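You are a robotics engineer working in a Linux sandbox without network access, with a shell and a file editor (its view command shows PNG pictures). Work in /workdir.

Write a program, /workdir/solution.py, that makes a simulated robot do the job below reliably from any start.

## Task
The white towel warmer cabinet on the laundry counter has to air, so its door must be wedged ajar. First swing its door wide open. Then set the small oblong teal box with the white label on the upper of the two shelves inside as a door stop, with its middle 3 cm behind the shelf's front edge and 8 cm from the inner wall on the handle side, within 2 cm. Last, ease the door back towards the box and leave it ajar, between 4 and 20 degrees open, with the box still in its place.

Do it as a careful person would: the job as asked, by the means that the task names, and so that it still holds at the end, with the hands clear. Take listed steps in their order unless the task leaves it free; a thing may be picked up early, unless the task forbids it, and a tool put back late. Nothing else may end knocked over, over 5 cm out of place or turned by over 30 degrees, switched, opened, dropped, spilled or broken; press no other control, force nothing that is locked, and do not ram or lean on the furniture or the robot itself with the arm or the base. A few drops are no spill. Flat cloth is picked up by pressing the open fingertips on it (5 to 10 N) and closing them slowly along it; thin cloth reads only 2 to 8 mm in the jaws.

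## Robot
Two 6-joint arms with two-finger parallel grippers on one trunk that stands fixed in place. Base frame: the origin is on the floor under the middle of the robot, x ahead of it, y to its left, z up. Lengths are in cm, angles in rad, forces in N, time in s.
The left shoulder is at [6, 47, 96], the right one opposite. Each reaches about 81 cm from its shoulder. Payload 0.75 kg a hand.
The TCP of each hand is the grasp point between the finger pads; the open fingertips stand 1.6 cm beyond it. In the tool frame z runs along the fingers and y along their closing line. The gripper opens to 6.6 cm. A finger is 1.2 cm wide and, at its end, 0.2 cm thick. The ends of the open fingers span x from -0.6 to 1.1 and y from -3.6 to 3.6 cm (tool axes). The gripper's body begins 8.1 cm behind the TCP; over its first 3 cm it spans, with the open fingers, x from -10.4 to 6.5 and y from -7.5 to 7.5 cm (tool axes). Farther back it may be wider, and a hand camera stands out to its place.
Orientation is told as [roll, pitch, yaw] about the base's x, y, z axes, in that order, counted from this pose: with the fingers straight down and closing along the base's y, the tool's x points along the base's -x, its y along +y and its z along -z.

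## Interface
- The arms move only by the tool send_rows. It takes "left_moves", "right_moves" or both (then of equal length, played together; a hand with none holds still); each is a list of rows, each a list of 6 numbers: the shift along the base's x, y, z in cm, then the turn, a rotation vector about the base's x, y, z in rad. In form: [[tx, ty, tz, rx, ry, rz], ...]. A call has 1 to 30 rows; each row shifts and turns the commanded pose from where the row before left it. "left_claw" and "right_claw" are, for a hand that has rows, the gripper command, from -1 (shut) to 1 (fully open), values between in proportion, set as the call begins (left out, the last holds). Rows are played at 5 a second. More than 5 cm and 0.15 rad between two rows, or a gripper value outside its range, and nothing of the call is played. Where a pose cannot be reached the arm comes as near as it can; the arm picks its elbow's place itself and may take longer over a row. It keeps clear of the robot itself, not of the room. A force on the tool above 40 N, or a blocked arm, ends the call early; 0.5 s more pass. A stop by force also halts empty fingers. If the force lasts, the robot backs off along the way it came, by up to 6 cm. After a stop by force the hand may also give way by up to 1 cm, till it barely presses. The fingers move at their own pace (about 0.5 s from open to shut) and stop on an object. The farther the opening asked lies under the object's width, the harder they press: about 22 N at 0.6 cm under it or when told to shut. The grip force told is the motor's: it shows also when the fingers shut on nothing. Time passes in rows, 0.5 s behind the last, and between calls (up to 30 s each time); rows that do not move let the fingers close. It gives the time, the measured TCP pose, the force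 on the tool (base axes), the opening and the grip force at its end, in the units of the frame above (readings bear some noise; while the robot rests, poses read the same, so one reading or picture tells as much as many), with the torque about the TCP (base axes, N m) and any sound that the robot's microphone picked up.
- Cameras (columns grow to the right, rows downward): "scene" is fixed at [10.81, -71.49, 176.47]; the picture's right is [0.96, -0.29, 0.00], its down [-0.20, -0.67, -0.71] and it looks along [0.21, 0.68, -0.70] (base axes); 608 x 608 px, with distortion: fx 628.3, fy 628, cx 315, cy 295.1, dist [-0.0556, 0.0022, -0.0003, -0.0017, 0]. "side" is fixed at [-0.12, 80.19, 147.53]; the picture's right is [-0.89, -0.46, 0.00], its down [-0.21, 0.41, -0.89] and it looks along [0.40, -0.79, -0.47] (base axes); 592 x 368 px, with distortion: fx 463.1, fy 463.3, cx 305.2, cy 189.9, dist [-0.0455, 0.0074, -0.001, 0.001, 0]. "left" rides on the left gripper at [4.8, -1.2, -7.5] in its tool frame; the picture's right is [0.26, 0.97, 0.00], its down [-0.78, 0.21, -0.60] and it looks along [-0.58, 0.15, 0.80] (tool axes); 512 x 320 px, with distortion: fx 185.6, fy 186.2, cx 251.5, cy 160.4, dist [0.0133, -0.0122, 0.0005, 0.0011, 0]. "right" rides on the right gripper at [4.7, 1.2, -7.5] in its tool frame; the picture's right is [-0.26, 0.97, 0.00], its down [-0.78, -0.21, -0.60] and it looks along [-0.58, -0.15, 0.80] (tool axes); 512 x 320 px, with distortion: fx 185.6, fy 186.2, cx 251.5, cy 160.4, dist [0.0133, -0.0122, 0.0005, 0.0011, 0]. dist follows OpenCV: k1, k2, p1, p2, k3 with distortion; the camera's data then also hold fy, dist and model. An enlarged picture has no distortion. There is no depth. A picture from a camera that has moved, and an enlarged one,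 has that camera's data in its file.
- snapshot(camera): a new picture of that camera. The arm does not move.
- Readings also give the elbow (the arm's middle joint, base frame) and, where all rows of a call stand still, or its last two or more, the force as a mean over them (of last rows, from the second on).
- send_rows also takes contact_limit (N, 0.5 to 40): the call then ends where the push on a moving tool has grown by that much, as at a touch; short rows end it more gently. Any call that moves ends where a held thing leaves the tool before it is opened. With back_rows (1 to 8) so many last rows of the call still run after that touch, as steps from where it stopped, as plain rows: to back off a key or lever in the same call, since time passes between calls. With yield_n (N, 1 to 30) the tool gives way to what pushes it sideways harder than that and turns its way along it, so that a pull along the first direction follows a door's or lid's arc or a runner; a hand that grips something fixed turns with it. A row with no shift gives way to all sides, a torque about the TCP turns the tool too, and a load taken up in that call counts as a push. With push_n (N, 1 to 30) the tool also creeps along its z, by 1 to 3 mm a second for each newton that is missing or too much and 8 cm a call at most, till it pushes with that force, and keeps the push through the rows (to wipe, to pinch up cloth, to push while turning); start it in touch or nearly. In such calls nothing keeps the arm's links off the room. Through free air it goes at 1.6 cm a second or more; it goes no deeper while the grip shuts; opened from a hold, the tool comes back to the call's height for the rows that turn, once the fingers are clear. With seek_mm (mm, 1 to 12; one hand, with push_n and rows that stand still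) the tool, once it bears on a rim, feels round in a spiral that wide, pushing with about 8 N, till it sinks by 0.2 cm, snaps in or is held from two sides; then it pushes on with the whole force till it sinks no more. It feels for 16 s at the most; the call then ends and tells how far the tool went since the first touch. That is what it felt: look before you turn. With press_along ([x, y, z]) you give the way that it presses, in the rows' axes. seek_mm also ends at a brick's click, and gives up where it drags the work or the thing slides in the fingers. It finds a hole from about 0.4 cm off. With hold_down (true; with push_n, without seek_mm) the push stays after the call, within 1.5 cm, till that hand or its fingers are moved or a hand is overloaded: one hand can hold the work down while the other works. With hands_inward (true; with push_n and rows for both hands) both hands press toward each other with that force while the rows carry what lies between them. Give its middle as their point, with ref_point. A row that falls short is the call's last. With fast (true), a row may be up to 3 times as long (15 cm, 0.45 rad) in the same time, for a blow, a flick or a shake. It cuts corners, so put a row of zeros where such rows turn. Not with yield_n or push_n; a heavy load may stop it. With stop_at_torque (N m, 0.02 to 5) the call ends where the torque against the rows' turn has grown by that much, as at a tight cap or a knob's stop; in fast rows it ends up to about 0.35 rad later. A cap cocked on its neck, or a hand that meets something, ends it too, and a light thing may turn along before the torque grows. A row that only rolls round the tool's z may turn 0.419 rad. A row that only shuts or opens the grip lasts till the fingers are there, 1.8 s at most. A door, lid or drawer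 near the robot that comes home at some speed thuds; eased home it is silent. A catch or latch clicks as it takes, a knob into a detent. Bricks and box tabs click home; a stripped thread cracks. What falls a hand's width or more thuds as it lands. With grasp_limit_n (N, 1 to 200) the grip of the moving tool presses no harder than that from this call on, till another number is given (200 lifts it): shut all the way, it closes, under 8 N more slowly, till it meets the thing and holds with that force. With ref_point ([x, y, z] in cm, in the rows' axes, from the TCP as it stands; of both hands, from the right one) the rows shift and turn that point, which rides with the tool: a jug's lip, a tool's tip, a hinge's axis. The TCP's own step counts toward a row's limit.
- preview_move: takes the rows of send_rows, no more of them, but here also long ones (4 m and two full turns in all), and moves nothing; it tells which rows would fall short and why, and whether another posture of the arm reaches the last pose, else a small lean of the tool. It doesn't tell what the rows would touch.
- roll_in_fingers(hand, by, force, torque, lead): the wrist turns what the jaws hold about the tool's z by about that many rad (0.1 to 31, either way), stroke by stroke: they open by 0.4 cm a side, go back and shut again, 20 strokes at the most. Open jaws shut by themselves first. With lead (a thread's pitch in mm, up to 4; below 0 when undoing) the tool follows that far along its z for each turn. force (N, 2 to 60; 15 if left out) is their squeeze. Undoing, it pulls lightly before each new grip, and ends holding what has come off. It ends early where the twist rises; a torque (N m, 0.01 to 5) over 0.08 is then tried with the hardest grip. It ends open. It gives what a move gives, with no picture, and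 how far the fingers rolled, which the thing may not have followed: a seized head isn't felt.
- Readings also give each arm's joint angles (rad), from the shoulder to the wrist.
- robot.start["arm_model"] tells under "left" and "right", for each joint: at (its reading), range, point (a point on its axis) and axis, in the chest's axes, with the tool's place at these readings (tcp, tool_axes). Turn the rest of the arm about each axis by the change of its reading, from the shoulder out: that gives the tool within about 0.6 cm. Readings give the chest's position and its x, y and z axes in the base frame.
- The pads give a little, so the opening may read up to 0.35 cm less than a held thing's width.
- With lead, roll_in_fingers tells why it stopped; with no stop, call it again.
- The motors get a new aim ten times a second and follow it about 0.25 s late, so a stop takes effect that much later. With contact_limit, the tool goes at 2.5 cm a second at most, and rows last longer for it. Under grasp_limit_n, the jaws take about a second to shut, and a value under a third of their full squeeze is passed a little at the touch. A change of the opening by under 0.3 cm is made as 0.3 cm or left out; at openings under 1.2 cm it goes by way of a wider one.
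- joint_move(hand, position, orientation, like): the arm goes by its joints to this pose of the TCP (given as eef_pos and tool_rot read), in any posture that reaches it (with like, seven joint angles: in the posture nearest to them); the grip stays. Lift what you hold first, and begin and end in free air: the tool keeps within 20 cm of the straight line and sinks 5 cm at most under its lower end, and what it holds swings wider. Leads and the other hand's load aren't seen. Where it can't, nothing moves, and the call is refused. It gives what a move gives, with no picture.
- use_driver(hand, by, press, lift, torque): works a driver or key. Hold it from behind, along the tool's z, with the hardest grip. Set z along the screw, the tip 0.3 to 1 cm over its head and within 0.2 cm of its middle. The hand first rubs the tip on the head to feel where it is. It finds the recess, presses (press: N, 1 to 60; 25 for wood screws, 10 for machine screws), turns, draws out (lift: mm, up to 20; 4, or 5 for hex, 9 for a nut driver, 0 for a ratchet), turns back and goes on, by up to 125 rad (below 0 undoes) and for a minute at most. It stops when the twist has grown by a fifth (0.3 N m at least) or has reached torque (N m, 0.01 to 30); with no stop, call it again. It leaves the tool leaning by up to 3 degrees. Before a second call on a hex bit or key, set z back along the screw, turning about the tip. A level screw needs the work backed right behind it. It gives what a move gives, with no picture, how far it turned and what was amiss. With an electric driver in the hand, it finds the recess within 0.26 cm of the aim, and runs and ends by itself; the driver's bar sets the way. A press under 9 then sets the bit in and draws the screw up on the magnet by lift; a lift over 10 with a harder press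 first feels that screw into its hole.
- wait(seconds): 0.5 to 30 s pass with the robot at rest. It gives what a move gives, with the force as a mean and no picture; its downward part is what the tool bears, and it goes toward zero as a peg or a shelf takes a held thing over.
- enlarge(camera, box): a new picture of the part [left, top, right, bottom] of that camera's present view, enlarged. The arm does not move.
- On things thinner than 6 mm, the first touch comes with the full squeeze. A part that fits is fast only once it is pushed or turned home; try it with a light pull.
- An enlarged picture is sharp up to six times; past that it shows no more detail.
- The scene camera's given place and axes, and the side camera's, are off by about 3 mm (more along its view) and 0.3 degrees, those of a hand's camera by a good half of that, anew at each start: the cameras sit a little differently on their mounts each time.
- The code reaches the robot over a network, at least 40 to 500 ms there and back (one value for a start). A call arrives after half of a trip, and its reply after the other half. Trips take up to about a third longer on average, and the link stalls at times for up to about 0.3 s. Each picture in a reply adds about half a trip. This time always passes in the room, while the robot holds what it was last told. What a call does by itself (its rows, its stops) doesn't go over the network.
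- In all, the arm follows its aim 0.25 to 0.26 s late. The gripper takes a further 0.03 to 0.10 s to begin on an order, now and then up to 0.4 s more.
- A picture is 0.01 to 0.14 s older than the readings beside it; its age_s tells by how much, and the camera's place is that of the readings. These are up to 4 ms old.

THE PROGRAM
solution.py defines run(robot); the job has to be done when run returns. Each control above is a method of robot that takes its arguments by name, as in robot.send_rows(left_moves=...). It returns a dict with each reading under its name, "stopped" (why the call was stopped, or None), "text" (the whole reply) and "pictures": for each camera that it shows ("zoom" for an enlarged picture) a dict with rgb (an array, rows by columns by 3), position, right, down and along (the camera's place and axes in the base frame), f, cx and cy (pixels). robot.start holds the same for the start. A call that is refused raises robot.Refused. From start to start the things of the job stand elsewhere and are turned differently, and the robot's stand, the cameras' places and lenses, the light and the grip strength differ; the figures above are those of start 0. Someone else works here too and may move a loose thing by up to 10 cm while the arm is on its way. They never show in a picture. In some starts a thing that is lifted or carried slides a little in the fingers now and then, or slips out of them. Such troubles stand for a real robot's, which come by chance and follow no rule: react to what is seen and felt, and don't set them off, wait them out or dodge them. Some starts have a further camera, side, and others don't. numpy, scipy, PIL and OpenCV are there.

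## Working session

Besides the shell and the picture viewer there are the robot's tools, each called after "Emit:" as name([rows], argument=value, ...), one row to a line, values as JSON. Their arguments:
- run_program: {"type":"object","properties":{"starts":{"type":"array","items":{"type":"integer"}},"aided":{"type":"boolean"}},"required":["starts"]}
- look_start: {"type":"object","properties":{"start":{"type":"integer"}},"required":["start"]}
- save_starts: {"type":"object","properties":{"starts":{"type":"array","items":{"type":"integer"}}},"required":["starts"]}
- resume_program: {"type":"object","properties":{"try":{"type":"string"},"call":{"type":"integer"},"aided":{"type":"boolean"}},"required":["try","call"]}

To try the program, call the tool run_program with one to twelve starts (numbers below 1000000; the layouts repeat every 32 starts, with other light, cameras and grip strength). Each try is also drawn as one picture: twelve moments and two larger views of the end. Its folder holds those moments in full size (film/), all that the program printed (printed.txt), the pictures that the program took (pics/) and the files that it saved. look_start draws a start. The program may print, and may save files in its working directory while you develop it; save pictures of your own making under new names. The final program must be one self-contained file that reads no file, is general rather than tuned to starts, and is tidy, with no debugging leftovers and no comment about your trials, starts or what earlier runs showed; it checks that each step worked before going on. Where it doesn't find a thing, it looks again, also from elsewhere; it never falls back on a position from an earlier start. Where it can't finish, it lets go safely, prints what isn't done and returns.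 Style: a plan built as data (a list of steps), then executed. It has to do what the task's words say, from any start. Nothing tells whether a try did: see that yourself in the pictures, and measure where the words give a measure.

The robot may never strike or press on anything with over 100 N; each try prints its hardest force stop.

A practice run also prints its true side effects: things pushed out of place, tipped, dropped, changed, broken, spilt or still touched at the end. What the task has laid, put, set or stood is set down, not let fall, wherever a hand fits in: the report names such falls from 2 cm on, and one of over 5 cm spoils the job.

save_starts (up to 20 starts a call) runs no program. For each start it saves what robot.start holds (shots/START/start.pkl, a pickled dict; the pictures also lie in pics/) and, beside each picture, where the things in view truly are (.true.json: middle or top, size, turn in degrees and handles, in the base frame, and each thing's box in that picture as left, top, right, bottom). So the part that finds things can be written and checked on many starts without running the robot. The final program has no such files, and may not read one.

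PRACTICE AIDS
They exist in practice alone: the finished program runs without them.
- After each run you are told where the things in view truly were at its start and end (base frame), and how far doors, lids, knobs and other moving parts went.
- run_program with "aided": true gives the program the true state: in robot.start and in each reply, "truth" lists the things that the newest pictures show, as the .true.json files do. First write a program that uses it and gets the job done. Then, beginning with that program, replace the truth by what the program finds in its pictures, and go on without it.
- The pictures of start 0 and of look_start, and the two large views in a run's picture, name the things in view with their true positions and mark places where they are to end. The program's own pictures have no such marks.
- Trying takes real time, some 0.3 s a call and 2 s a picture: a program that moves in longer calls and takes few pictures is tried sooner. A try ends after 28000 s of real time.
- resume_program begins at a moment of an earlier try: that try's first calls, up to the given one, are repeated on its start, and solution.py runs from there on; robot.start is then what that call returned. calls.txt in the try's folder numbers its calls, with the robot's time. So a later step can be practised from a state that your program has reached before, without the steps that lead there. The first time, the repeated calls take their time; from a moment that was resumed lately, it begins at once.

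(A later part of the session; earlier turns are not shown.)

```bash
cd /workdir; cat src/e_see.py
```

```text
# ---------------------------------------------------------------- seeing

EDGE_BINS, SCALES = 8, (1.2, 1.7, 2.5, 4, 6, 9, 14)
EDGE, PLAIN, BUSY, RED, DARK, TEAL, WHITE = -1, *range(EDGE_BINS, EDGE_BINS + 6)

# Levels of evidence, and the least lead of the door's best angle over all others.
SEEN, CLEAR, SURE = 25, 35, 70
DOOR_LEAD = 12

# Corners (x, y from the pad, z) of two convex pieces that cover a finger in its own camera.
FINGER_HULLS = ([(x, y, 1.7) for x in (-0.6, 1.1) for y in (-0.05, 0.3)] + [
    (x, y, -4.3) for x, y in ((-2.6, -0.05), (2.2, -0.05), (2.2, 2.6), (-2.6, 2.6))],
    [(x, y, z) for x in (-2.6, 2.6) for y in (-0.05, 4.2) for z in (-3.4, -6.0)])


def blur(image, sigma):
    return cv2.GaussianBlur(image, (0, 0), sigma)


def ramp(values, low, high):
    return np.clip((values - low) / (high - low), 0, 1)


class View:
    """A picture with maps of its cues; what the robot hides in it counts for nothing."""

    def __init__(self, picture):
        self.picture = picture
        self.frame = pose(picture["position"], np.transpose([picture[k] for k in ("right", "down", "along")]))
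        self.size = np.array(picture["rgb"].shape[1::-1])
        self.hidden = np.zeros(picture["rgb"].shape[:2], np.uint8)
        self.rgb = blur(picture["rgb"].astype(np.float32), 0.9)
        self.blurred = {}

    def pixels(self, points):
        """Pixels of points in the camera's axes, and which of them lie in the picture."""
        p = self.picture
        depth = np.maximum(points[..., 2], 0.1)
        x, y = points[..., 0] / depth, points[..., 1] / depth
        k1, k2, p1, p2, k3 = p.get("dist", np.zeros(5))
        r2 = np.minimum(x * x + y * y, 3.0)
        gain = 1 + r2 * (k1 + r2 * (k2 + r2 * k3))
        u = (x * gain + 2 * p1 * x * y + p2 * (r2 + 2 * x * x)) * p["f"] + p["cx"]
        v = (y * gain + 2 * p2 * x * y + p1 * (r2 + 2 * y * y)) * p.get("fy", p["f"]) + p["cy"]
        inside = (points[..., 2] > 0.5) & (u > 1) & (v > 1) & (u < self.size[0] - 2) & (v < self.size[1] - 2)
        return np.stack([u, v], -1), inside

    def project(self, points):
        return self.pixels(apply(inv(self.frame), points))

    def read(self, image, points):
        """The image's values at the points; 0 for those outside it."""
        uv, inside = self.project(points)
        u, v = np.where(inside[:, None], uv.round(), 0).astype(int).T
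        return inside * image[..., v, u]

    def hide_balls(self, middles, radii):
        seen = apply(inv(self.frame), middles)
        for (u, v), depth, radius in zip(self.pixels(seen)[0], seen[:, 2], radii):
            if depth > radius + 2 and max(abs(u), abs(v)) < 3000:
                cv2.circle(self.hidden, (int(u), int(v)), int((radius + 0.7) * self.picture["f"] / depth), 1, -1)

    def hide_fingers(self, tool, opening):
        for side, corners in itertools.product((-1, 1), FINGER_HULLS):
            points = (np.array(corners) + (0, opening / 2, 0)) * (1, side, 1)
            outline = self.project(apply(tool, points))[0].clip(-5000, 5000).astype(np.int32)
            cv2.fillConvexPoly(self.hidden, cv2.convexHull(outline), 1)
        near = cv2.dilate(self.hidden, np.ones((25, 25), np.uint8))
        black = (self.rgb.max(2) < 0.4 * np.percentile(self.rgb.max(2), 90)) & (self.teal() < 0.3)
        self.hidden = cv2.dilate(near & black.astype(np.uint8), np.ones((7, 7), np.uint8))

    def teal(self):
        red, green, blue = np.moveaxis(self.rgb, 2, 0)
        return ramp((np.minimum(green, 1.15 * blue) - red) / (green + 25), -0.02, 0.14)

    @cached_property
    def cues(self):
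        """Maps of the edges, one for each direction, and of the kinds of surface."""
        logs = np.log(self.rgb + 70)
        colour = np.dstack([logs.mean(2), 2 * (logs[..., 0] - logs[..., 1]), 1.7 * (logs[..., 1] - logs[..., 2])])
        gx, gy = (cv2.Sobel(blur(colour, 0.6), cv2.CV_32F, *d) / 8 for d in ((1, 0), (0, 1)))
        along, across = (gx * gx - gy * gy).sum(2), 2 * (gx * gy).sum(2)
        strength, normal = np.sqrt(np.hypot(along, across)), np.arctan2(across, along) / 2
        rows, columns = np.indices(strength.shape, np.float32)
        crest = np.all([strength >= cv2.remap(strength, columns + s * np.cos(normal), rows + s * np.sin(normal),
                                              cv2.INTER_LINEAR) for s in (-1, 1)], 0)
        grain = 1.6 * np.percentile(strength, 30)
        edge = crest * (0.7 * ramp(strength, grain, grain + 0.009) + 0.3 * ramp(strength, grain, 0.05))
        cues = [edge * ramp(np.cos(2 * normal - 2 * np.pi * b / EDGE_BINS), 0.4, 0.92) for b in range(EDGE_BINS)]
        red, green, blue = np.moveaxis(self.rgb, 2, 0)
        bright = self.rgb.mean(2) / np.percentile(self.rgb.mean(2), 90)
        detail = np.abs(logs.mean(2) - cv2.medianBlur(logs.mean(2), 5)) + 1.5 * strength
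        bluish = blur(np.log((blue + 8) / np.sqrt((red + 8) * (green + 8))), 1.0)
        white = ramp(bluish - np.percentile(bluish[bright > 0.6], 30), 0.03, 0.1) * ramp(bright, 0.35, 0.6)
        cues += [ramp(bright, 0.35, 0.6) - 1 - ramp(blur(edge, 1.5), 0, 0.2), ramp(blur(detail, 1.0), 0.015, 0.07),
                 ramp(red / (np.maximum(green, blue) + 10), 1.5, 2.0) * ramp(blue / (green + 5), 0.55, 0.75),
                 1 - ramp(bright, 0.4, 0.75), self.teal(), white * (1 - self.teal())]
        usual = [0] * EDGE_BINS + [-0.4, 0.2, 0.1, 0.5, 0.4, 0.45]
        return [((cue - u) * (self.hidden == 0)).astype(np.float32) for cue, u in zip(cues, usual)]

    def maps(self, scale):
        """All cues blurred to a scale in pixels, one under the other."""
        scale = min(SCALES, key=lambda s: abs(np.log(s / scale)))
        if scale not in self.blurred:
            lines = [np.minimum(blur(c, scale) * scale * 2.5, 1) for c in self.cues[:EDGE_BINS]]
            lines = [m - 0.8 * cv2.blur(m, (int(6 * scale) + 15,) * 2) for m in lines]
            self.blurred[scale] = np.vstack(lines + [blur(c, 0.8 * scale) for c in self.cues[EDGE_BINS:]])
        return self.blurred[scale]

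    def tint(self, points):
        """How teal or red the picture is round each of the points."""
        maps = self.maps(6).reshape(-1, *self.hidden.shape)
        return self.read(np.maximum(maps[TEAL] + 0.3, maps[RED]), points).clip(0)

    def traced(self, frame, marks):
        """The share of the edge marks, as far as the picture could show them, that lies on edges."""
        points, onward = apply(frame, marks[:, :3]), apply(frame, marks[:, :3] + marks[:, 3:6])
        lengths = np.linalg.norm(self.project(onward)[0] - self.project(points)[0], axis=1)
        lengths *= self.read(self.hidden == 0, points)
        edges = self.maps(1.7).reshape(-1, *self.hidden.shape)[:EDGE_BINS].max(0)
        return lengths @ (self.read(edges, points) > 0.25) / max(lengths.sum(), 60)

    def evidence(self, frames, marks, middle, scale):
        """How well the marks fit at each of the frames, which all lie near the frame middle."""
        if not len(marks):
            return np.zeros(len(frames))
        points, ways, cues, weights = marks[:, :3], marks[:, 3:6], marks[:, 6], marks[:, 7]
        places = self.project(apply(middle, points))[0]
        way = self.project(apply(middle, points + ways))[0] - places
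        bins = np.round(np.arctan2(way[:, 0], -way[:, 1]) / np.pi * EDGE_BINS) % EDGE_BINS
        edges = cues == EDGE
        weights = weights.copy()
        weights[edges] /= crowding(places[edges], way[edges], max(scale, 1))
        uv, inside = self.pixels(apply((inv(self.frame) @ frames).astype(np.float32), points).astype(np.float32))
        uv[..., 1] += np.where(edges, bins, cues) * self.size[1]
        uv[~inside] = -10
        return cv2.remap(self.maps(scale), uv.astype(np.float32), None, cv2.INTER_LINEAR) @ weights


def crowding(places, ways, scale):
    """For each edge mark, how many such marks lie on the same stretch of a line in the picture."""
    places, ways = (np.ascontiguousarray(a, np.float32).view(np.complex64) for a in (places, ways))
    lengths = np.abs(ways) + 1e-6
    off = (places.T - places) * np.conj(ways) / lengths
    near = (1 - np.abs(off.real) / np.maximum(lengths, 2)).clip(0) * (1 - np.abs(off.imag) / (2.5 * scale)).clip(0)
    return near.sum(1)


def dots(points, cue, weight, way=(0, 0, 0)):
    """Marks: rows of a point, the step to the next on an edge, the cue expected there and a weight."""
    points = np.reshape(points, (-1, 3))
    count = len(points)
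    return np.column_stack([points, np.broadcast_to(way, points.shape), np.full(count, cue), np.full(count, weight)])


def stroke(a, b, cue=EDGE, weight=1.0, pitch=1.5):
    a, b = np.array(a, float), np.array(b, float)
    count = max(int(np.linalg.norm(b - a) / pitch), 1)
    return dots(a + np.outer((np.arange(count) + 0.5) / count, b - a), cue, weight, (b - a) / count)


def patch(low, high, eye, weights, pitch=4.0):
    """Marks over a flat rectangle for each cue in weights; a slanting view counts for less."""
    points = options(*(np.linspace(a, b, int((b - a) / pitch) + 1 + (b > a)) for a, b in zip(low, high))).T
    sight = points - eye
    slant = np.abs(sight[:, np.argmin(np.subtract(high, low))]) / np.linalg.norm(sight, axis=1)
    return np.vstack([dots(points, cue, weight * slant) for cue, weight in weights.items()])


def outline(corners, rounding, eye, crease=0.3, pitch=1.5):
    """Edge marks of a block with rounded edges as it is seen from the eye."""
    inner = np.array(corners, float) + [[rounding], [-rounding]]
    marks = [np.zeros((0, 8))]
    for axis, sides in itertools.product(range(3), itertools.product((0, 1), repeat=2)):
        others = [a for a in range(3) if a != axis]
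        ends, outward = inner.copy(), np.zeros((2, 3))
        ends[:, others] = inner[sides, others]
        outward[(0, 1), others] = 2 * np.array(sides) - 1
        facing = outward @ (eye - ends[0]) > rounding
        if facing.all() and crease:
            marks.append(stroke(*(ends + 0.7 * rounding * outward.sum(0)), weight=crease, pitch=pitch))
        elif facing.any() and not facing.all():
            rim = np.cross(eye - ends[0], np.eye(3)[axis])
            rim *= np.sign(rim @ outward[~facing][0]) / np.linalg.norm(rim)
            marks.append(stroke(*(ends + rounding * rim), pitch=pitch))
    return np.vstack(marks)


def unshaded(marks, eye, blocks, shrink=0.35):
    """The marks that none of the blocks hides from the eye; all in the marks' frame."""
    keep = np.ones(len(marks), bool)
    for frame, corners in blocks:
        start, end = apply(inv(frame), eye), apply(inv(frame), marks[:, :3])
        limits = np.array(corners, float) + [[shrink], [-shrink]]
        shares = (limits[:, None] - start) / (end - start + 1e-9)
        keep &= np.maximum(shares.min(0).max(1), 0) >= np.minimum(shares.max(0).min(1), 1)
    return marks[keep]


def cabinet_blocks(angle):
    return [(np.eye(4), c) for c in (BODY, PLINTH, WALLS[0])] + [(door_frame(np.eye(4), angle), DOOR)]


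def body_marks(eye, angle):
    """What the cabinet's body shows to an eye in its frame."""
    front = BODY[0][0]
    marks = [outline(BODY, 0.8, eye), outline(PLINTH, 0.4, eye) * ([1] * 7 + [0.7]),
             patch((1.2, -36.2, 83.7), (1.2, -35.4, 85.1), eye, {RED: 3.0}, 0.7),
             patch((5, BODY[0][1], 89), (28, BODY[0][1], 113), eye, {PLAIN: 0.7, WHITE: 1.2}),
             patch((5, -40, BODY[1][2]), (28, -2, BODY[1][2]), eye, {WHITE: 0.6}),
             patch((-16, -54, COUNTER_Z), (24, 0, COUNTER_Z), eye, {WHITE: -0.6}, 5),
             patch((front, -35, 92), (front, -7, 109), eye, {DARK: 1.2})]
    for (y0, z0), (y1, z1) in (MOUTH, RIM):
        marks += [stroke((front, y0 + 1, z), (front, y1 - 1, z)) for z in (z0, z1)]
        marks += [stroke((front, y, z0 + 1), (front, y, z1 - 1)) for y in (y0, y1)]
    marks += [stroke((SHELF_FRONT, -38, z), (SHELF_FRONT, -3.6, z), weight=0.7) for z in (SHELF_Z, SHELF_Z - 1.2)]
    marks = np.vstack(marks)
    blocks = cabinet_blocks(angle)
    inner = (marks[:, 0] == SHELF_FRONT) & (eye[0] < 0)
    return np.vstack([unshaded(marks[~inner], eye, blocks), unshaded(marks[inner], eye, blocks[1:])])


def door_marks(eye, angle):
    """What the door shows, in the door's frame, to an eye in the cabinet's frame."""
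    back = inv(door_frame(np.eye(4), angle))
    eye = apply(back, eye)
    sweep = np.linspace(0, np.pi, 21)
    bow = np.stack([HANDLE[0] * np.sin(sweep) ** 0.55, 0 * sweep + HANDLE[1], HANDLE[2] + 5 * np.cos(sweep)], 1)
    rosettes = [(-0.2, HANDLE[1] + 0.7 * np.cos(a), HANDLE[2] + z + 0.7 * np.sin(a))
                for z in (-5, 5) for a in np.arange(6) * np.pi / 3]
    marks = [outline(DOOR, 0.8, eye), dots(np.nan_to_num(bow), BUSY, 1.3), dots(rosettes, BUSY, 1.0),
             stroke((0, -17.5, 111.1), (0, -11, 111.1), BUSY, 1.0, 1.0),
             patch((0, -33, 89), (0, -2, 108), eye, {PLAIN: 1.0, WHITE: 1.2}),
             patch((DOOR[1][0], -40, 89), (DOOR[1][0], -2, 113), eye, {PLAIN: 0.7, WHITE: 0.9})]
    marks += [stroke((0, HANDLE[1] + y, 92), (0, HANDLE[1] + y, 110), PLAIN, 0.4) for y in (-2.2, 2.6)]
    return unshaded(np.vstack(marks), eye, [(back @ frame, corners) for frame, corners in cabinet_blocks(angle)])


def climb(judge, start, spread, scales, rng, count=300):
    """The parameters near start with the most evidence, sought from coarse scales to fine ones.

    judge(parameters, middle, scale) gives the evidence; spread is how far each may be off.
    """
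    start, spread = np.array(start, float), np.array(spread, float)
    middle, cloud = start, np.diag(spread ** 2) * 1.5
    for scale in scales:
        for _ in range(4):
            tries = np.vstack([middle, rng.multivariate_normal(middle, cloud, count)])
            cost = (((tries - start) / np.maximum(spread, 1e-9)) ** 2).sum(1)
            merit = judge(tries, middle, scale) - 0.7 * cost
            best = tries[np.argsort(-merit)[:count // 10]]
            cloud = 0.25 * cloud + 0.9 * (best - middle).T @ (best - middle) / len(best)
            middle = best.mean(0)
    return middle, float(judge(middle[None], middle, scales[-1])[0])


def cabinet_evidence(view, frames, angles, middle, angle, scale):
    eye = apply(inv(middle), view.frame[:3, 3])
    return (view.evidence(frames, body_marks(eye, angle), middle, scale)
            + view.evidence(door_frame(frames, angles), door_marks(eye, angle), door_frame(middle, angle), scale))


def on_floor(parameters):
    """Frames from rows of x, y, z and yaw."""
    return pose(parameters[..., :3], rot(2, parameters[..., 3]))


def cabinet_judge(views):
    return lambda tries, middle, scale: sum(
        cabinet_evidence(view, on_floor(tries), 0.0, on_floor(middle), 0.0, scale) for view in views)


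def search_cabinet(views, rng):
    """The shut cabinet's x, y, z and yaw, the evidence for them and its lead over any other place."""
    judge, found = cabinet_judge(views), []
    cell = options(np.arange(-9, 10, 1.5), np.arange(-9, 10, 1.5), [0], np.array([-4, 0, 4]) * DEG).T
    for middle in options((52, 71), np.arange(-30, 70, 19), [0], np.arange(-24, 25, 12) * DEG).T:
        merit = judge(middle + cell, middle, 4)
        found.append((merit.max(), middle + cell[merit.argmax()]))
    fits = [climb(judge, seed, (2, 2, 0, 3 * DEG), (2.5, 1.7), rng, 120)
            for _, seed in sorted(found, key=lambda f: -f[0])[:5]]
    best, merit = max(fits, key=lambda fit: fit[1])
    rival = max([m for p, m in fits if np.linalg.norm(p[:2] - best[:2]) > 5], default=0.0)
    return best, merit, merit - rival


def fit_tool(view, tool, cabinet, angle, doubt, rng):
    """The tool's true pose as the cabinet in its camera shows it, and the evidence for that."""
    def judge(tries, middle, scale):
        return cabinet_evidence(view, tool @ inv(moved(tool, tries)) @ cabinet, tries[:, 6],
                                tool @ inv(moved(tool, middle)) @ cabinet, middle[6], scale)

    spread = [doubt] * 3 + [3 * DEG * doubt] * 3 + [0.7 * DEG * (angle > DEG)]
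    best, merit = max((climb(judge, np.r_[np.zeros(6), angle], spread, scales, rng)
                       for scales in ((9, 6, 4, 2.5, 1.7), (6, 4, 2.5, 1.7), (4, 2.5, 1.7))), key=lambda fit: fit[1])
    return moved(tool, best), merit


def fit_door(views, cabinet, expected):
    """The door's angle, and by how much its evidence stands out; the expected angle has a head start."""
    def evidence(angles):
        return np.array([sum(cabinet_evidence(view, cabinet[None], a, cabinet, a, 1.7)[0] for view in views)
                         - min(((a - expected) / (3 * DEG)) ** 2, 14) for a in angles])

    angles = np.arange(0, 106, 1.5) * DEG
    merit = evidence(angles)
    near = (angles[merit.argmax()] + np.arange(-1, 1.1, 0.5) * DEG).clip(0)
    fine = evidence(near)
    angle = near[fine.argmax()]
    return angle, fine.max() - merit[np.abs(angles - angle) > 8 * DEG].max()


def box_marks(eye):
    """What the box shows to an eye in its frame, whichever of its sides is up."""
    half = BOX_SIZE / 2
    edges = outline((0.04 - half, half - 0.04), 0.15, eye, 0.6, 0.45)
    rim = edges[edges[:, 7] == 1]
    outward = np.cross(rim[:, 3:6], rim[:, :3] - eye)
    outward *= (np.sign((outward * rim[:, :3]).sum(1)) / np.linalg.norm(outward, axis=1))[:, None]
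    marks = [edges, dots(rim[:, :3] + 0.6 * outward, TEAL, -0.6)]
    for axis in np.flatnonzero(np.abs(eye) > half):
        low, high = 0.5 - half, half - 0.5
        low[axis] = high[axis] = np.sign(eye[axis]) * half[axis]
        if axis:
            marks.append(patch(low, high, eye, {TEAL: 1.0}, 0.9))
        else:
            corners = [(low[0], y, z) for y, z in ((-2.3, -2.3), (2.3, -2.3), (2.3, 2.3), (-2.3, 2.3))]
            marks += [stroke(corners[k - 1], corners[k], RED, 0.8, 0.45) for k in range(4)]
    return np.vstack(marks)


def shown_box_marks(view, box, blocks):
    """The box's marks that none of the blocks hides from the view."""
    back = inv(box)
    eye = apply(back, view.frame[:3, 3])
    return unshaded(box_marks(eye), eye, [(back @ frame, corners) for frame, corners in blocks])


def box_evidence(views, frames, middle, scale, blocks):
    """The evidence for the box at each of the frames, at a scale in cm; blocks are what may hide it."""
    total = 0
    for view in views:
        pixels = scale * view.picture["f"] / np.linalg.norm(view.frame[:3, 3] - middle[:3, 3])
        total = total + view.evidence(frames, shown_box_marks(view, middle, blocks), middle, pixels)
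    return total


def fit_box(views, box, spread, blocks, rng, scales=(0.8, 0.5, 0.3, 0.15, 0.08), count=300):
    """The box's pose near the given one, and the evidence for it."""
    def judge(tries, middle, scale):
        return box_evidence(views, moved(box, tries), moved(box, middle), scale, blocks)

    best, merit = climb(judge, np.zeros(6), spread, scales, rng, count)
    return moved(box, best), merit


def sight_box(view, box, doubt, blocks, rng):
    """The box's pose if the view shows it near the given one, whose turn is in doubt by an angle; else None."""
    box, merit = fit_box([view], box, (1, 1, 0.5, doubt, doubt, 2.5 * doubt), blocks, rng)
    marks = shown_box_marks(view, box, blocks)
    rim = marks[(marks[:, 6] == EDGE) & (marks[:, 7] == 1)]
    return box if merit > SEEN and view.traced(box, rim) > 0.66 else None


def learn_marks(view, box):
    """The lines that the view shows on the box's faces, as marks in its frame."""
    eye, half, points = apply(inv(box), view.frame[:3, 3]), BOX_SIZE / 2, []
    for axis in np.flatnonzero(np.abs(eye) > half):
        spans = [np.arange(-h - 0.1, h + 0.1, 0.04) for h in half]
        spans[axis] = [np.sign(eye[axis]) * half[axis]]
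        points.append(options(*spans).T)
    points = np.vstack(points)
    edges = view.read(np.array(view.cues[:EDGE_BINS]), apply(box, points))
    clear = np.flatnonzero(edges.max(0) > 0.7)
    clear = clear[::len(clear) // 400 + 1]
    return dots(points[clear], edges.argmax(0)[clear], 100 / max(len(clear), 1))


def fit_grasp(view, marks, grasp, slide, swing, rng):
    """The grasp, after a slide or a swing of up to so much between the pads, and the evidence for it.

    The view's frame is given in the tool's.
    """
    def judge(tries, middle, scale):
        return view.evidence(moved(inv(grasp), tries), marks, moved(inv(grasp), middle), scale)

    steps = np.arange(-slide, slide, 0.12)
    shifts, seeds = options(steps, [0], steps, [0], [0], [0]).T, [np.zeros(6)]
    for angle in np.linspace(-swing, swing, 9):
        tries = shifts + (0, 0, 0, 0, angle, 0)
        seeds.append(tries[judge(tries, seeds[0], 4).argmax()])
    fits = [climb(judge, seed, (0.3, 0.08, 0.3, 0, swing / 10, 0), (4, 2.5, 1.7), rng, 120) for seed in seeds]
    best, merit = max(fits, key=lambda fit: fit[1] - np.abs(fit[0]) @ (0.5, 0, 0.5, 0, 20, 0))
    return squared(inv(moved(inv(grasp), best))), merit


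def turn_to_top(views, box):
    """For a box that stands on its end, the frame whose z points to the red stripe that tops its label."""
    band = options([-BOX_SIZE[0] / 2], np.arange(-1.8, 2, 0.6), np.arange(1.5, 2.8, 0.2)).T

    def redness(view, frame):
        red = np.log((view.rgb[..., 0] + 20) / (view.rgb[..., 1] + 20)) * (view.hidden == 0)
        return np.median(view.read(red, apply(frame, band)).reshape(7, -1), 0).max()

    return max(box @ BOX_TURNS[::2], key=lambda frame: sum(redness(view, frame) for view in views))


def search_box(views, cabinet, blocks, rng):
    """The best of the poses in which the box may rest on the counter or inside the cabinet."""
    floors = [((-25, 14), (-86, 3), COUNTER_Z), ((4, 16), (-38, -3), SHELF_Z), ((4, 16), (-38, -3), MOUTH[0][1])]
    places = apply(cabinet, np.vstack([options(np.arange(*us), np.arange(*vs), [z]).T for us, vs, z in floors]))
    tint = sum(view.tint(places + (0, 0, 3)) for view in views)
    rests = [pose((0, 0, BOX_SIZE[2] / 2), rot(2, yaw)) for yaw in np.arange(0, 180, 20) * DEG]
    rests += [pose((0, 0, BOX_SIZE[0] / 2), aim(yaw, 0)) for yaw in np.arange(0, 90, 30) * DEG]
    cell = options(*[np.arange(-3.5, 4, 0.7)] * 2, [0], [0], [0], [0]).T
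    found = []
    while tint.max() > 0.05 and len(found) < 8 * len(rests):
        seed = places[tint.argmax()]
        tint[np.linalg.norm(places - seed, axis=1) < 5] = 0
        for rest in shifted(np.array(rests), seed):
            merit = box_evidence(views, moved(rest, cell), rest, 0.5, blocks)
            found.append((merit.max(), moved(rest, cell[merit.argmax()])))
    fits = [fit_box(views, box, (1, 1, 0.3, DEG, DEG, 10 * DEG), blocks, rng, (0.4, 0.2, 0.1), 120)
            for _, box in sorted(found, key=lambda f: -f[0])[:6]]
    return max(fits, key=lambda fit: fit[1], default=(None, 0.0))
```

```bash
cd /workdir; cat src/f_rig.py src/g_job.py
```

```text
# ---------------------------------------------------------------- moving the arms

class Rig:
    """The robot's controls in terms of true tool poses, with the newest readings."""

    def __init__(self, robot):
        self.robot, self.reading = robot, robot.start
        self.arms = {hand: Arm(hand, robot.start) for hand in HANDS}
        self.trims = {camera: np.eye(4) for camera in robot.start["pictures"] if camera not in HANDS}
        self.rng = np.random.default_rng(0)
        self.stopped = False

    def joints(self, hand):
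        return self.arms[hand].joints(self.reading)

    def tool(self, hand):
        return self.arms[hand].links(self.joints(hand))[2]

    def opening(self, hand):
        return self.reading[hand + "_grip_width"]

    def view(self, camera):
        """A new picture, with its camera put where it has been found to be."""
        view = View(self.robot.snapshot(camera=camera)["pictures"][camera])
        if camera in HANDS:
            roll, pitch, yaw = self.reading[camera + "_tool_rot"]
            read = pose(self.reading[camera + "_eef_pos"], rot(2, yaw) @ rot(1, pitch) @ rot(0, roll) @ rot(1, np.pi))
            view.frame = self.tool(camera) @ inv(read) @ view.frame
            view.hide_fingers(self.tool(camera), self.opening(camera))
        else:
            view.frame = self.trims[camera] @ view.frame
        for hand in set(HANDS) - {camera}:
            middles, radii = self.arms[hand].balls(self.joints(hand), self.opening(hand))
            view.hide_balls(middles[0], radii)
        return view

    def fixed_views(self):
        return [self.view(camera) for camera in self.trims]

    def send(self, hand, rows, **settings):
        """Plays the rows; tells whether they ran without a stop."""
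        self.reading = self.robot.send_rows(**{hand + "_moves": rows.tolist()}, **settings)
        self.stopped = bool(self.reading["stopped"])
        return not self.stopped

    def grip(self, hand, opening):
        """Opens or shuts the fingers; gives the opening that they reach."""
        if abs(self.opening(hand) - opening) > 0.15:
            self.send(hand, np.zeros((6, 6)), **{hand + "_claw": 2 * opening / JAW_OPEN - 1})
        return self.opening(hand)

    def follow(self, hand, tools, step):
        """Moves through the poses by step cm a row; tells whether the hand got to the last."""
        arm = self.arms[hand]
        way = np.vstack([line(a, b, 5)[1:] for a, b in zip([self.tool(hand), *tools], tools)])
        postures = np.vstack([self.joints(hand), arm.solve(way)[0]])
        reads = arm.links(postures - arm.offsets)[2]
        moves = change(reads[:-1], reads[1:])
        shifts, turns = np.linalg.norm(moves.reshape(-1, 2, 3), axis=2).T
        swings = np.abs(wrap(np.diff(postures, axis=0))).max(1)
        costs = np.max([shifts / step, turns / (0.04 * step), swings / 0.16], 0) + 1e-6
        along = np.r_[0, np.cumsum(costs)]
        marks = np.linspace(0, along[-1], int(along[-1]) + 2)
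        parts = np.minimum(np.searchsorted(along, marks, "right"), len(costs)) - 1
        aims = np.array([moved(reads[i], moves[i] * (at - along[i]) / costs[i]) for i, at in zip(parts, marks)])
        for part in np.array_split(np.arange(1, len(aims)), len(aims) // 20 + 1):
            if not self.send(hand, change(aims[part - 1], aims[part])):
                return False
            if apart(arm.links(self.joints(hand) - arm.offsets)[2], aims[part[-1]]) > 3.0:
                return False
        return True

    def draw_back(self, hand, distance):
        """Backs the hand away along its fingers, taking the move up again after a stop."""
        target = backed(self.tool(hand), distance)
        return any(self.follow(hand, [target], 1.0) for _ in range(3))

    def settle(self, hand, target, within=0.3, rounds=4):
        """Takes out what the soft joints have left between the hand and the pose."""
        for _ in range(rounds):
            if apart(self.tool(hand), target) < within or not self.follow(hand, [target], 1.0):
                break
        return apart(self.tool(hand), target) < 1.2

    def route(self, hand, target, blocks, care):
        """Tool poses from here to the target, or None. Care, from 0 to 1, widens the margins on the way."""
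        arm, opening = self.arms[hand], self.opening(hand)
        ends = np.array([self.joints(hand), arm.solve(target)[0]])
        radii = arm.balls(ends, opening)[1]
        wanted = np.r_[care * np.array([0.9, 0.4, 0.08]), np.full_like(radii, 0.35 + 0.15 * care)]

        def margins(q):
            """The bends of elbow and wrist, the room in the joints, and each ball's gap in tens of cm."""
            return np.column_stack([q[:, 2], q[:, 4], arm.room(q), arm.gaps(q, opening, blocks) / 10])

        at_ends = margins(ends)

        def slack(q):
            far = np.maximum(np.linalg.norm(q[:, None] - ends, axis=-1, keepdims=True) - 0.1, 0)
            return (margins(q) - np.minimum((at_ends - 0.04 + 0.4 * far).min(1), wanted)).min(1)

        way = line(self.tool(hand), target, 40)
        postures = arm.solve(way)[0]
        if np.abs(np.diff(np.vstack([ends[0], postures]), axis=0)).max() < 0.25 and slack(postures).min() >= 0:
            return way
        corners = find_route(*ends, slack, self.rng)
        if corners is None:
            return None
        return arm.links(np.vstack([np.linspace(a, b, int(np.abs(b - a).max() / 0.03) + 2)[1:]
                                    for a, b in itertools.pairwise(corners)]))[2]

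    def travel(self, hand, target, blocks, step=2.5):
        """Moves through free air, round the blocks and the other arm; tells whether the hand got there."""
        blocks = blocks + self.arms[OTHER[hand]].blocks(self.joints(OTHER[hand]))
        for _ in range(4):
            ways = (self.route(hand, target, blocks, care) for care in (1, 0.5, 0))
            way = next((way for way in ways if way is not None), None)
            if way is None:
                break
            if self.follow(hand, way, step):
                return True
            if self.stopped:
                break
        return False
# ---------------------------------------------------------------- the steps

class Job:
    """What is known of the things, and the steps. Each step tells whether it was seen to work."""

    def __init__(self, robot):
        self.rig = Rig(robot)
        self.arms, self.rng = self.rig.arms, self.rig.rng
        self.cabinet, self.angle = None, 0.0
        self.box, self.hand, self.grasp, self.marks = None, None, None, None
        self.tolerance = 1.2

    def blocks(self, counter=CLUTTER):
        """What the arms keep clear of; unless told otherwise, also of what may lie on the counter."""
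        return room_blocks(self.cabinet, (BODY, counter)) + door_blocks(self.cabinet, self.angle)

    def screens(self):
        """What may hide the box from a camera."""
        return room_blocks(self.cabinet, (*CASING, SILL)) + door_blocks(self.cabinet, self.angle)[:1]

    def look(self, hand):
        """A view from the hand. The cabinet in it tells where the hand truly is."""
        arm, tool, view = self.arms[hand], self.rig.tool(hand), self.rig.view(hand)
        seen, merit = fit_tool(view, tool, self.cabinet, self.angle, 0.55 if arm.sightings else 1.1, self.rng)
        if merit > 50:
            arm.calibrate(self.rig.joints(hand), seen, min(merit / 100, 1.2))
            view.frame = self.rig.tool(hand) @ inv(tool) @ view.frame
        return view

    def look_at_door(self, expected, *hand_views):
        """Sees how far the door is open; tells whether the pictures show it plainly."""
        self.angle, lead = fit_door([*self.rig.fixed_views(), *hand_views], self.cabinet, expected)
        return lead > DOOR_LEAD

    def get_clear(self, hand, keep_off, distance):
        """Folds the arm away if it is nearer than the distance to the blocks in keep_off."""
        arm, q, other = self.arms[hand], self.rig.joints(hand), OTHER[hand]
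        if arm.gaps(q, JAW_OPEN, keep_off, False).min() > distance:
            return True
        blocks = self.blocks() + self.arms[other].blocks(self.rig.joints(other))
        return self.rig.travel(hand, plan_rest(arm, q, blocks, keep_off), self.blocks())

    def make_way(self, hand, tools, goal=None):
        """Gets the other arm clear of these poses of the hand, and of the door's sweep to a goal."""
        arm = self.arms[hand]
        busy = [block for q in arm.solve(np.array(tools))[0] for block in arm.blocks(q)]
        if goal is not None:
            busy += [block for a in np.linspace(self.angle, goal, 14) for block in door_blocks(self.cabinet, a)]
        return self.get_clear(OTHER[hand], busy, 5)

    def find_cabinet(self):
        """Finds the cabinet and trims the fixed cameras to it; else draws the hands in for a new look."""
        views = self.rig.fixed_views()
        place, merit, lead = search_cabinet(views, self.rng)
        if merit < SURE or lead < 25:
            place, merit, lead = search_cabinet(views + [self.rig.view(hand) for hand in HANDS], self.rng)
        if merit < SURE or lead < 25:
            for hand, arm in self.arms.items():
                self.rig.follow(hand, [arm.links(self.rig.joints(hand) + (0, -0.15, 0.1, 0, 0, 0))[2]], 1.5)
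            return False
        self.cabinet = on_floor(place)
        for camera, view in zip(self.rig.trims, views):
            own = climb(cabinet_judge([view]), place, (0.7, 0.7, 0.5, 0.7 * DEG), (1.7, 1.2), self.rng)[0]
            self.rig.trims[camera] = self.cabinet @ inv(on_floor(own))
        return True

    def take_handle(self, hand, target):
        """Comes up to the handle, looking on the way, and grips it."""
        rig = self.rig
        rig.grip(hand, JAW_OPEN)
        stations = np.array([backed(target, d) for d in (18, 12, 7)])
        stations = stations[rate(self.arms[hand], stations, JAW_OPEN, self.blocks())[0] > 0]
        if not len(stations) or not rig.travel(hand, stations[0], self.blocks()):
            return False
        for station in [*stations[1:], backed(target, 3.5)]:
            self.look(hand)
            if not rig.follow(hand, [station], 1.5):
                return False
        return (rig.follow(hand, [target], 1.0) and rig.settle(hand, target)
                and 0.4 < rig.grip(hand, 0.0) < 1.8)

    def pull_door(self, limit):
        """Pulls the door by its handle towards an angle, as far as one grasp allows."""
        rig, start = self.rig, self.angle
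        angles = np.linspace(start, limit, int((limit - start) / (5 * DEG)) + 2)
        plans = plan_pull(self.arms, self.cabinet, angles, room_blocks(self.cabinet, (BODY, CLUTTER)))
        reach = max(range(1, len(angles)), key=lambda k: min(plans[k][0], GOOD - 0.2) + 0.4 * angles[k])
        margin, hand, grasp = plans[reach]
        way = door_frame(self.cabinet, angles[:reach + 1]) @ grasp
        if margin < SAFE or not self.make_way(hand, [backed(way[0], 15), *way[::3]], angles[reach]):
            return
        expected = start
        if self.take_handle(hand, way[0]):
            grasp = inv(door_frame(self.cabinet, start)) @ rig.tool(hand)
            handle = inv(grasp) @ np.r_[HANDLE, 1]
            for end, step in ((min(start + 8 * DEG, angles[reach]), 0.5), (angles[reach], 1.2)):
                grasp = inv(door_frame(self.cabinet, expected)) @ rig.tool(hand)
                went = rig.follow(hand, door_frame(self.cabinet, np.linspace(expected, end, 9)[1:]) @ grasp, step)
                x, y = (inv(self.cabinet) @ rig.tool(hand) @ handle)[:2]
                expected = wrap(np.arctan2(HANDLE[1], HANDLE[0]) - np.arctan2(y, x))
                if not went or rig.opening(hand) < 0.4:
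                    break
        rig.grip(hand, JAW_OPEN)
        if box_distance(rig.tool(hand)[:3, 3], *door_blocks(self.cabinet, expected)[1]) < 4:
            rig.draw_back(hand, 7)
        self.look_at_door(expected)

    def push_door(self, goal):
        """Pushes the door with the shut fingers towards an angle, as far as one hand reaches."""
        rig, start, opening_it = self.rig, self.angle, goal > self.angle
        margin, hand, style, end = plan_push(self.arms, self.cabinet, start, goal,
                                             room_blocks(self.cabinet, (BODY, CLUTTER)))
        onward = 1 if opening_it else -1

        def way(*angles):
            return [push_poses(self.arms[hand], self.cabinet, a, style[None], opening_it)[0] for a in angles]

        waiting, felt = start - onward * LEAD_IN, end - onward * 3 * DEG
        if margin < SAFE / 2 or not self.make_way(hand, way(*np.linspace(waiting, end, 6)), end):
            return
        rig.grip(hand, 0.0)
        if not rig.travel(hand, *way(waiting), self.blocks()):
            self.look_at_door(start)
            return
        went = rig.follow(hand, way(*np.linspace(waiting, felt, 20)[1:]), 0.9)
        sweep = np.linspace(waiting, end + onward * LEAD_IN, 120)
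        felt = sweep[np.argmin([apart(rig.tool(hand), tool) for tool in way(*sweep)])]
        self.look_at_door(max(felt, start) if opening_it else min(felt, start))
        rest = np.clip(onward * (end - self.angle), 0, 5 * DEG) * onward
        if went and end == goal and rig.follow(hand, way(*np.linspace(felt, felt + rest, 4)[1:]), 0.6):
            felt, self.angle = felt + rest, self.angle + rest
        rig.follow(hand, shifted(way(*np.linspace(felt, felt - onward * LEAD_IN, 4)[1:]), (0, 0, 1.5)), 1.2)
        self.look_at_door(self.angle)

    def unlatch(self):
        """Opens the door far enough for a hand to get behind it."""
        if self.angle < 30 * DEG:
            self.pull_door(60 * DEG)
        return self.angle > 22 * DEG

    def is_wide(self):
        return self.angle > WIDE - 4 * DEG

    def swing_wide(self):
        if not self.is_wide():
            self.push_door(WIDE)
        return self.is_wide()

    def look_from(self, lookout):
        """A hand's view from a lookout, or None if no hand gets there."""
        margin, hand, tool = plan_look(self.arms, self.cabinet, lookout, self.blocks())
        if margin < 0 or not self.make_way(hand, [tool]) or not self.rig.travel(hand, tool, self.blocks()):
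            return None
        self.rig.grip(hand, JAW_OPEN)
        return self.look(hand)

    def check_open(self):
        """Looks in from close by, which also shows where the hand truly is in front of the shelf."""
        view = self.look_from(SHELF_LOOKOUT)
        return view is not None and self.look_at_door(self.angle, view) and self.is_wide()

    def find_box(self):
        """Looks with the fixed cameras, then with a hand from one place after another."""
        for lookout in [None] + BOX_LOOKOUTS:
            views = [self.look_from(lookout)] if lookout else []
            if None not in views:
                views += self.rig.fixed_views()
                self.angle = fit_door(views, self.cabinet, self.angle)[0]
                self.box, merit = search_box(views, self.cabinet, self.screens(), self.rng)
                if merit > SURE:
                    if abs(self.box[2, 0]) > 0.7:
                        self.box = turn_to_top(views, self.box)
                    return True
        return False

    def track_box(self, view, doubt):
        """Looks whether the box still is about where it was, and places it better."""
        box = sight_box(view, self.box, doubt * DEG, self.screens(), self.rng)
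        if box is not None:
            self.box = box
        return box is not None

    def come_round_box(self, hand, grasp):
        """Brings the open fingers round the box, looking before each move."""
        rig = self.rig
        entry = next((d for d in np.arange(3, 9, 0.25)
                      if box_distance(apply(grasp, (0.25, 0, 1.6 - d)), np.eye(4), BOX) > 1.5), 9)
        for distance, doubt in ((entry + 3, 2), (entry, 1), (entry, 0.4), (entry, 0.4), (entry, 0.4)):
            if not self.track_box(self.look(hand), doubt):
                return False
            off = change(grasp, inv(self.box) @ backed(rig.tool(hand), -entry))
            if (np.abs(off) < (1.2, 0.25, 1.2, 4 * DEG, 4 * DEG, 4 * DEG)).all():
                break
            if not rig.follow(hand, [backed(self.box @ grasp, distance)], 1.0):
                return False
        return all(rig.follow(hand, [backed(self.box @ grasp, distance)], 0.6) for distance in (entry / 2, 0))

    def view_of_load(self):
        """A view from the hand that holds the box, placed in the tool's frame."""
        view = self.rig.view(self.hand)
        view.frame = inv(self.rig.tool(self.hand)) @ view.frame
        return view

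    def hold(self, hand, grasp):
        """Notes which hand has the box, if any, and how."""
        self.hand, self.grasp = hand, grasp
        for arm in self.arms.values():
            arm.load = [(*apply(inv(grasp), (x, 0, 0)), 3.6) for x in (-3, 0, 3)] if arm.hand == hand else []

    def feels_box(self):
        """Whether a hand still has the box between its fingers."""
        if self.hand and abs(self.rig.opening(self.hand) - BOX_SIZE[1]) > 0.9:
            self.hold(None, None)
        return self.hand is not None

    def check_grasp(self):
        """Whether the box is felt and seen in the hand; notes how it lies there. A slide has to show clearly."""
        if not self.feels_box():
            return False
        grasp, merit = fit_grasp(self.view_of_load(), self.marks, self.grasp, 4.0, 40 * DEG, self.rng)
        seen = merit > (SEEN if apart(grasp, self.grasp) < 1.0 else CLEAR)
        if seen:
            self.hold(self.hand, grasp)
        return seen

    def held_well(self):
        """Whether the pads lie on the box's sides rather than on their edges."""
        return box_distance(self.grasp[:3, 3], np.eye(4), BOX) < -1.1

    def pick_box(self):
        """Grips the box and lifts it; draws back if it isn't where it was seen."""
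        rig = self.rig
        margin, hand, self.box, grasp = plan_pick(self.arms, self.cabinet, self.angle, self.box)
        stations = np.array([backed(self.box @ grasp, d) for d in (14, 11, 9)])
        blocks = self.blocks(COUNTER) + [(self.box, BOX)]
        if margin < SAFE / 2 or not self.make_way(hand, [stations[0], self.box @ grasp]):
            return False
        rig.grip(hand, JAW_OPEN)
        station = stations[np.argmax(np.minimum(rate(self.arms[hand], stations, JAW_OPEN, blocks)[0], 2))]
        if not rig.travel(hand, station, blocks):
            return False
        if self.come_round_box(hand, grasp) and abs(rig.grip(hand, 0.0) - BOX_SIZE[1]) < 0.6:
            return self.lift_box(hand)
        rig.grip(hand, JAW_OPEN)
        rig.follow(hand, [station], 1.2)
        return False

    def lift_box(self, hand):
        """Learns how the gripped box looks and lifts it; puts it back if it then hangs by its edge."""
        tool = self.rig.tool(hand)
        self.hold(hand, squared(inv(self.box) @ tool))
        view = self.view_of_load()
        outline_marks = box_marks(apply(self.grasp, view.frame[:3, 3]))
        self.hold(hand, fit_grasp(view, outline_marks, self.grasp, 1.5, DEG, self.rng)[0])
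        self.marks = learn_marks(view, inv(self.grasp))
        self.rig.follow(hand, [shifted(tool, shift) for shift in way_out(self.cabinet, self.box)], 1.0)
        seen = self.check_grasp()
        if seen and self.held_well():
            return True
        if seen:
            self.set_down(self.box[None])
        self.put_away()
        return False

    def set_down(self, boxes):
        """Sets the held box down in the best of the poses, lets go and draws the hand back."""
        rig, hand, planned = self.rig, self.hand, self.grasp
        (margin,), (box,) = plan_set_down(self.arms[hand], self.cabinet, self.angle, planned[None], boxes)
        *near, far = way_out(self.cabinet, box)
        outside = shifted(box, far) @ planned

        def still_fit():
            return self.check_grasp() and (apart(planned, self.grasp) < 1.0 or self.held_well() and rate_handling(
                self.arms[hand], self.cabinet, self.angle, box, self.grasp[None])[0] > 0)

        def reach(shift):
            target = shifted(box, shift) @ self.grasp
            went = rig.follow(hand, [target], 1.0) or apart(rig.tool(hand), target) < 1.5
            return went and still_fit() and (rig.settle(hand, shifted(box, shift) @ self.grasp, 0.5)
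                                             or apart(rig.tool(hand), box @ self.grasp) < 1.2)

        if not (margin > SAFE / 2 and self.make_way(hand, [box @ planned, outside])
                and rig.travel(hand, outside, self.blocks(COUNTER), 2.0) and rig.settle(hand, outside, 0.6)
                and still_fit() and rig.settle(hand, shifted(box, far) @ self.grasp, 0.8)):
            return False
        if not all(reach(shift) for shift in [*near, (0, 0, 0.9)]):
            rig.follow(hand, [shifted(rig.tool(hand), (0, 0, 1.5)), outside], 1.0)
            return False
        rig.settle(hand, shifted(box, (0, 0, -0.3)) @ self.grasp, 0.45, 2)
        self.let_go()
        return True

    def let_go(self):
        hand, self.box = self.hand, self.rig.tool(self.hand) @ inv(self.grasp)
        self.hold(None, None)
        self.rig.grip(hand, JAW_OPEN)
        self.rig.draw_back(hand, 9)

    def put_away(self):
        """Frees the hand of the box without letting it fall: on the counter by sight, or else by feel."""
        def height():
            return self.rig.tool(self.hand)[2, 3] - COUNTER_Z

        if self.check_grasp():
            self.set_down(resting_poses(self.cabinet, COUNTER_PLACES))
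        if self.feels_box() and height() > 15:
            box = plan_set_down(self.arms[self.hand], self.cabinet, self.angle, self.grasp[None],
                                resting_poses(self.cabinet, COUNTER_PLACES))[1][0]
            self.rig.travel(self.hand, shifted(box @ self.grasp, (0, 0, 11)), self.blocks(COUNTER), 2.0)
        if self.feels_box():
            rows = np.tile([0, 0, -1.0, 0, 0, 0], (int(np.clip(height() - 1, 1, 30)), 1))
            self.rig.send(self.hand, rows, contact_limit=20)
            self.let_go()

    def place_box(self):
        """Sets the box on the shelf; if this grasp won't do for that, lays it down for a new one."""
        placed = self.set_down(resting_poses(self.cabinet, [BOX_GOAL]))
        self.put_away()
        return placed

    def keep_open(self):
        return self.unlatch() and self.swing_wide()

    def box_in_place(self, view, doubt, tolerance):
        """Whether the view shows the box at its goal, with one end sticking out towards the door."""
        if view is None or not self.track_box(view, doubt):
            return False
        seen = inv(self.cabinet) @ self.box
        off = seen[:3, 3] - BOX_GOAL
        return np.linalg.norm(off[:2]) < tolerance and abs(off[2]) < tolerance and abs(seen[0, 0]) > 0.85

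    def check_box(self):
        """Measures the box's place; once it has been set anew, more of what the task allows will do."""
        placed = self.box_in_place(self.look_from(SHELF_LOOKOUT), 2, self.tolerance)
        self.tolerance = 1.6
        return placed

    def is_ajar(self):
        return abs(self.angle - AJAR) < 5 * DEG

    def ease_door(self):
        """Pushes the door back gently, or pulls it if it has gone too far."""
        self.look_at_door(self.angle)
        for _ in range(2):
            if self.is_ajar():
                break
            move = self.push_door if self.angle > AJAR else self.pull_door
            move(AJAR)
        return self.is_ajar()

    def check_gap(self):
        """Looks in past the door's edge: the door has to be ajar and the box still in its place."""
        view = self.look_from(GAP_LOOKOUT)
        return (view is not None and self.look_at_door(self.angle, view) and self.is_ajar()
                and self.box_in_place(view, 0.3, 2.0))

    def clear_hands(self):
        """Takes the hands away from the cabinet and looks at the door once more."""
        for hand in HANDS:
            if not self.get_clear(hand, [(self.cabinet, BODY)] + door_blocks(self.cabinet, self.angle), 10):
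                return False
        self.look_at_door(self.angle)
        return self.is_ajar()

    def give_up(self):
        """Lays down what is held and takes the hands away."""
        self.put_away()
        if self.cabinet is not None:
            self.clear_hands()


# ---------------------------------------------------------------- the plan

# A step that fails sends the plan back to the step whose act is named under back, until its tries are spent.
Step = namedtuple("Step", "name act tries back")

PLAN = [
    Step("find the cabinet", Job.find_cabinet, 3, Job.find_cabinet),
    Step("pull the door open by its handle", Job.unlatch, 4, Job.unlatch),
    Step("swing the door wide open", Job.swing_wide, 5, Job.unlatch),
    Step("look into the open cabinet", Job.check_open, 4, Job.unlatch),
    Step("find the box", Job.find_box, 2, Job.find_box),
    Step("pick up the box", Job.pick_box, 8, Job.find_box),
    Step("set the box on the upper shelf", Job.place_box, 6, Job.find_box),
    Step("have the door wide open", Job.keep_open, 4, Job.keep_open),
    Step("check the box's place", Job.check_box, 4, Job.find_box),
    Step("ease the door back until it is ajar", Job.ease_door, 3, Job.ease_door),
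    Step("check the door and the box through the gap", Job.check_gap, 2, Job.keep_open),
    Step("clear the hands", Job.clear_hands, 3, Job.ease_door),
]


def attempt(robot, act, job):
    """Whether the act worked; one that breaks off at a refused call or a failed calculation has not."""
    try:
        return bool(act(job))
    except (robot.Refused, ValueError) as error:
        print("broke off:", error)
        return False


def run(robot):
    job, acts = Job(robot), [step.act for step in PLAN]
    index, failures = 0, [0] * len(PLAN)
    while index < len(PLAN):
        step = PLAN[index]
        worked = attempt(robot, step.act, job)
        print("done:" if worked else "did not work:", step.name)
        failures[index] += not worked
        if failures[index] == step.tries:
            attempt(robot, Job.give_up, job)
            print("NOT DONE:", "; ".join(step.name for step in PLAN[index:]))
            return
        index = index + 1 if worked else acts.index(step.back)
```

```bash
cd /workdir; cat q4.py; cat src/x_end.py; ls runs | tail -8
```

```text
import lib,dev,sys,time
from lib import *
start=dev.load(0)[0]
arms={h:Arm(h,start) for h in HANDS}
for xy in ((59.9,44.8),(64.9,44.8),(59.9,19.8),(64.9,14.8)):
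    cab=pose((*xy,0));print(xy)
    for uv in ((-19,-44),(-14,-47),(-9,-41),(-5,-34)):
        out=[]
        for yaw in (0,25,-25,90,180,-90):
            box=cab@pose((*uv,COUNTER_Z+5.5),aim(yaw*DEG,0));t=time.time()
            m,h,b,g=plan_pick(arms,cab,96*DEG,box)
            ms=plan_set_down(arms[h],cab,96*DEG,g[None],resting_poses(cab,[BOX_GOAL]))[0][0]
            out.append('%4d:%s %.1f/%.1f %s d%3.0f a%.1f'%(yaw,h[0],m,ms,'UP' if b[:3,2]@box[:3,2]>.9 else '--',np.arctan2(-g[2,2],g[0,2])/DEG,g[0,3]))
        print('  ',uv,' |'.join(out),'%.1fs'%(time.time()-t))
def hook(spy,J):
    state=dict(left=1)
    place0=Job.place_box
    def place(s):
        rig,h=s.rig,s.hand;box=s.box
        if state['left']>0 and box[2,3]<90:
            state['left']-=1
            T=lambda:(rig.view(h),rig.view('scene'),spy.truth.get('slide box'))[2]
            rig.follow(h,[shifted(box@s.grasp,(2,0,7.5))],1.0)
            for lim in (2.0,1.5,1.2,1.0):
                rig.send(h,np.zeros((6,6)),grasp_limit_n=lim);b=T()
                if b['tilt']>60 or rig.opening(h)<4: break
            rig.send(h,np.zeros((6,6)),grasp_limit_n=200);b=T()
            print('HOOK',lim,rig.tool(h)[:3,3].round(1),b['centre'],b['tilt'],rig.opening(h))
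            if rig.opening(h)>4 and b['tilt']>60:
                for _ in range(2):
                    rig.follow(h,[moved(rig.tool(h),np.array([0,0,0,0,(90-b['tilt'])*DEG,0]))],1.0);b=T()
                rig.follow(h,[shifted(rig.tool(h),(0,0,86.4-b['centre'][2]))],1.0)
                s.let_go();b=T();print('HOOK stood',b['centre'],b['tilt']);return False
        return place0(s)
    PLAN[6]=PLAN[6]._replace(act=place)
030_start4008
030_start4011
031_start2021
031_start4001
031_start4004
031_start4005
031_start4008
031_start4011
```

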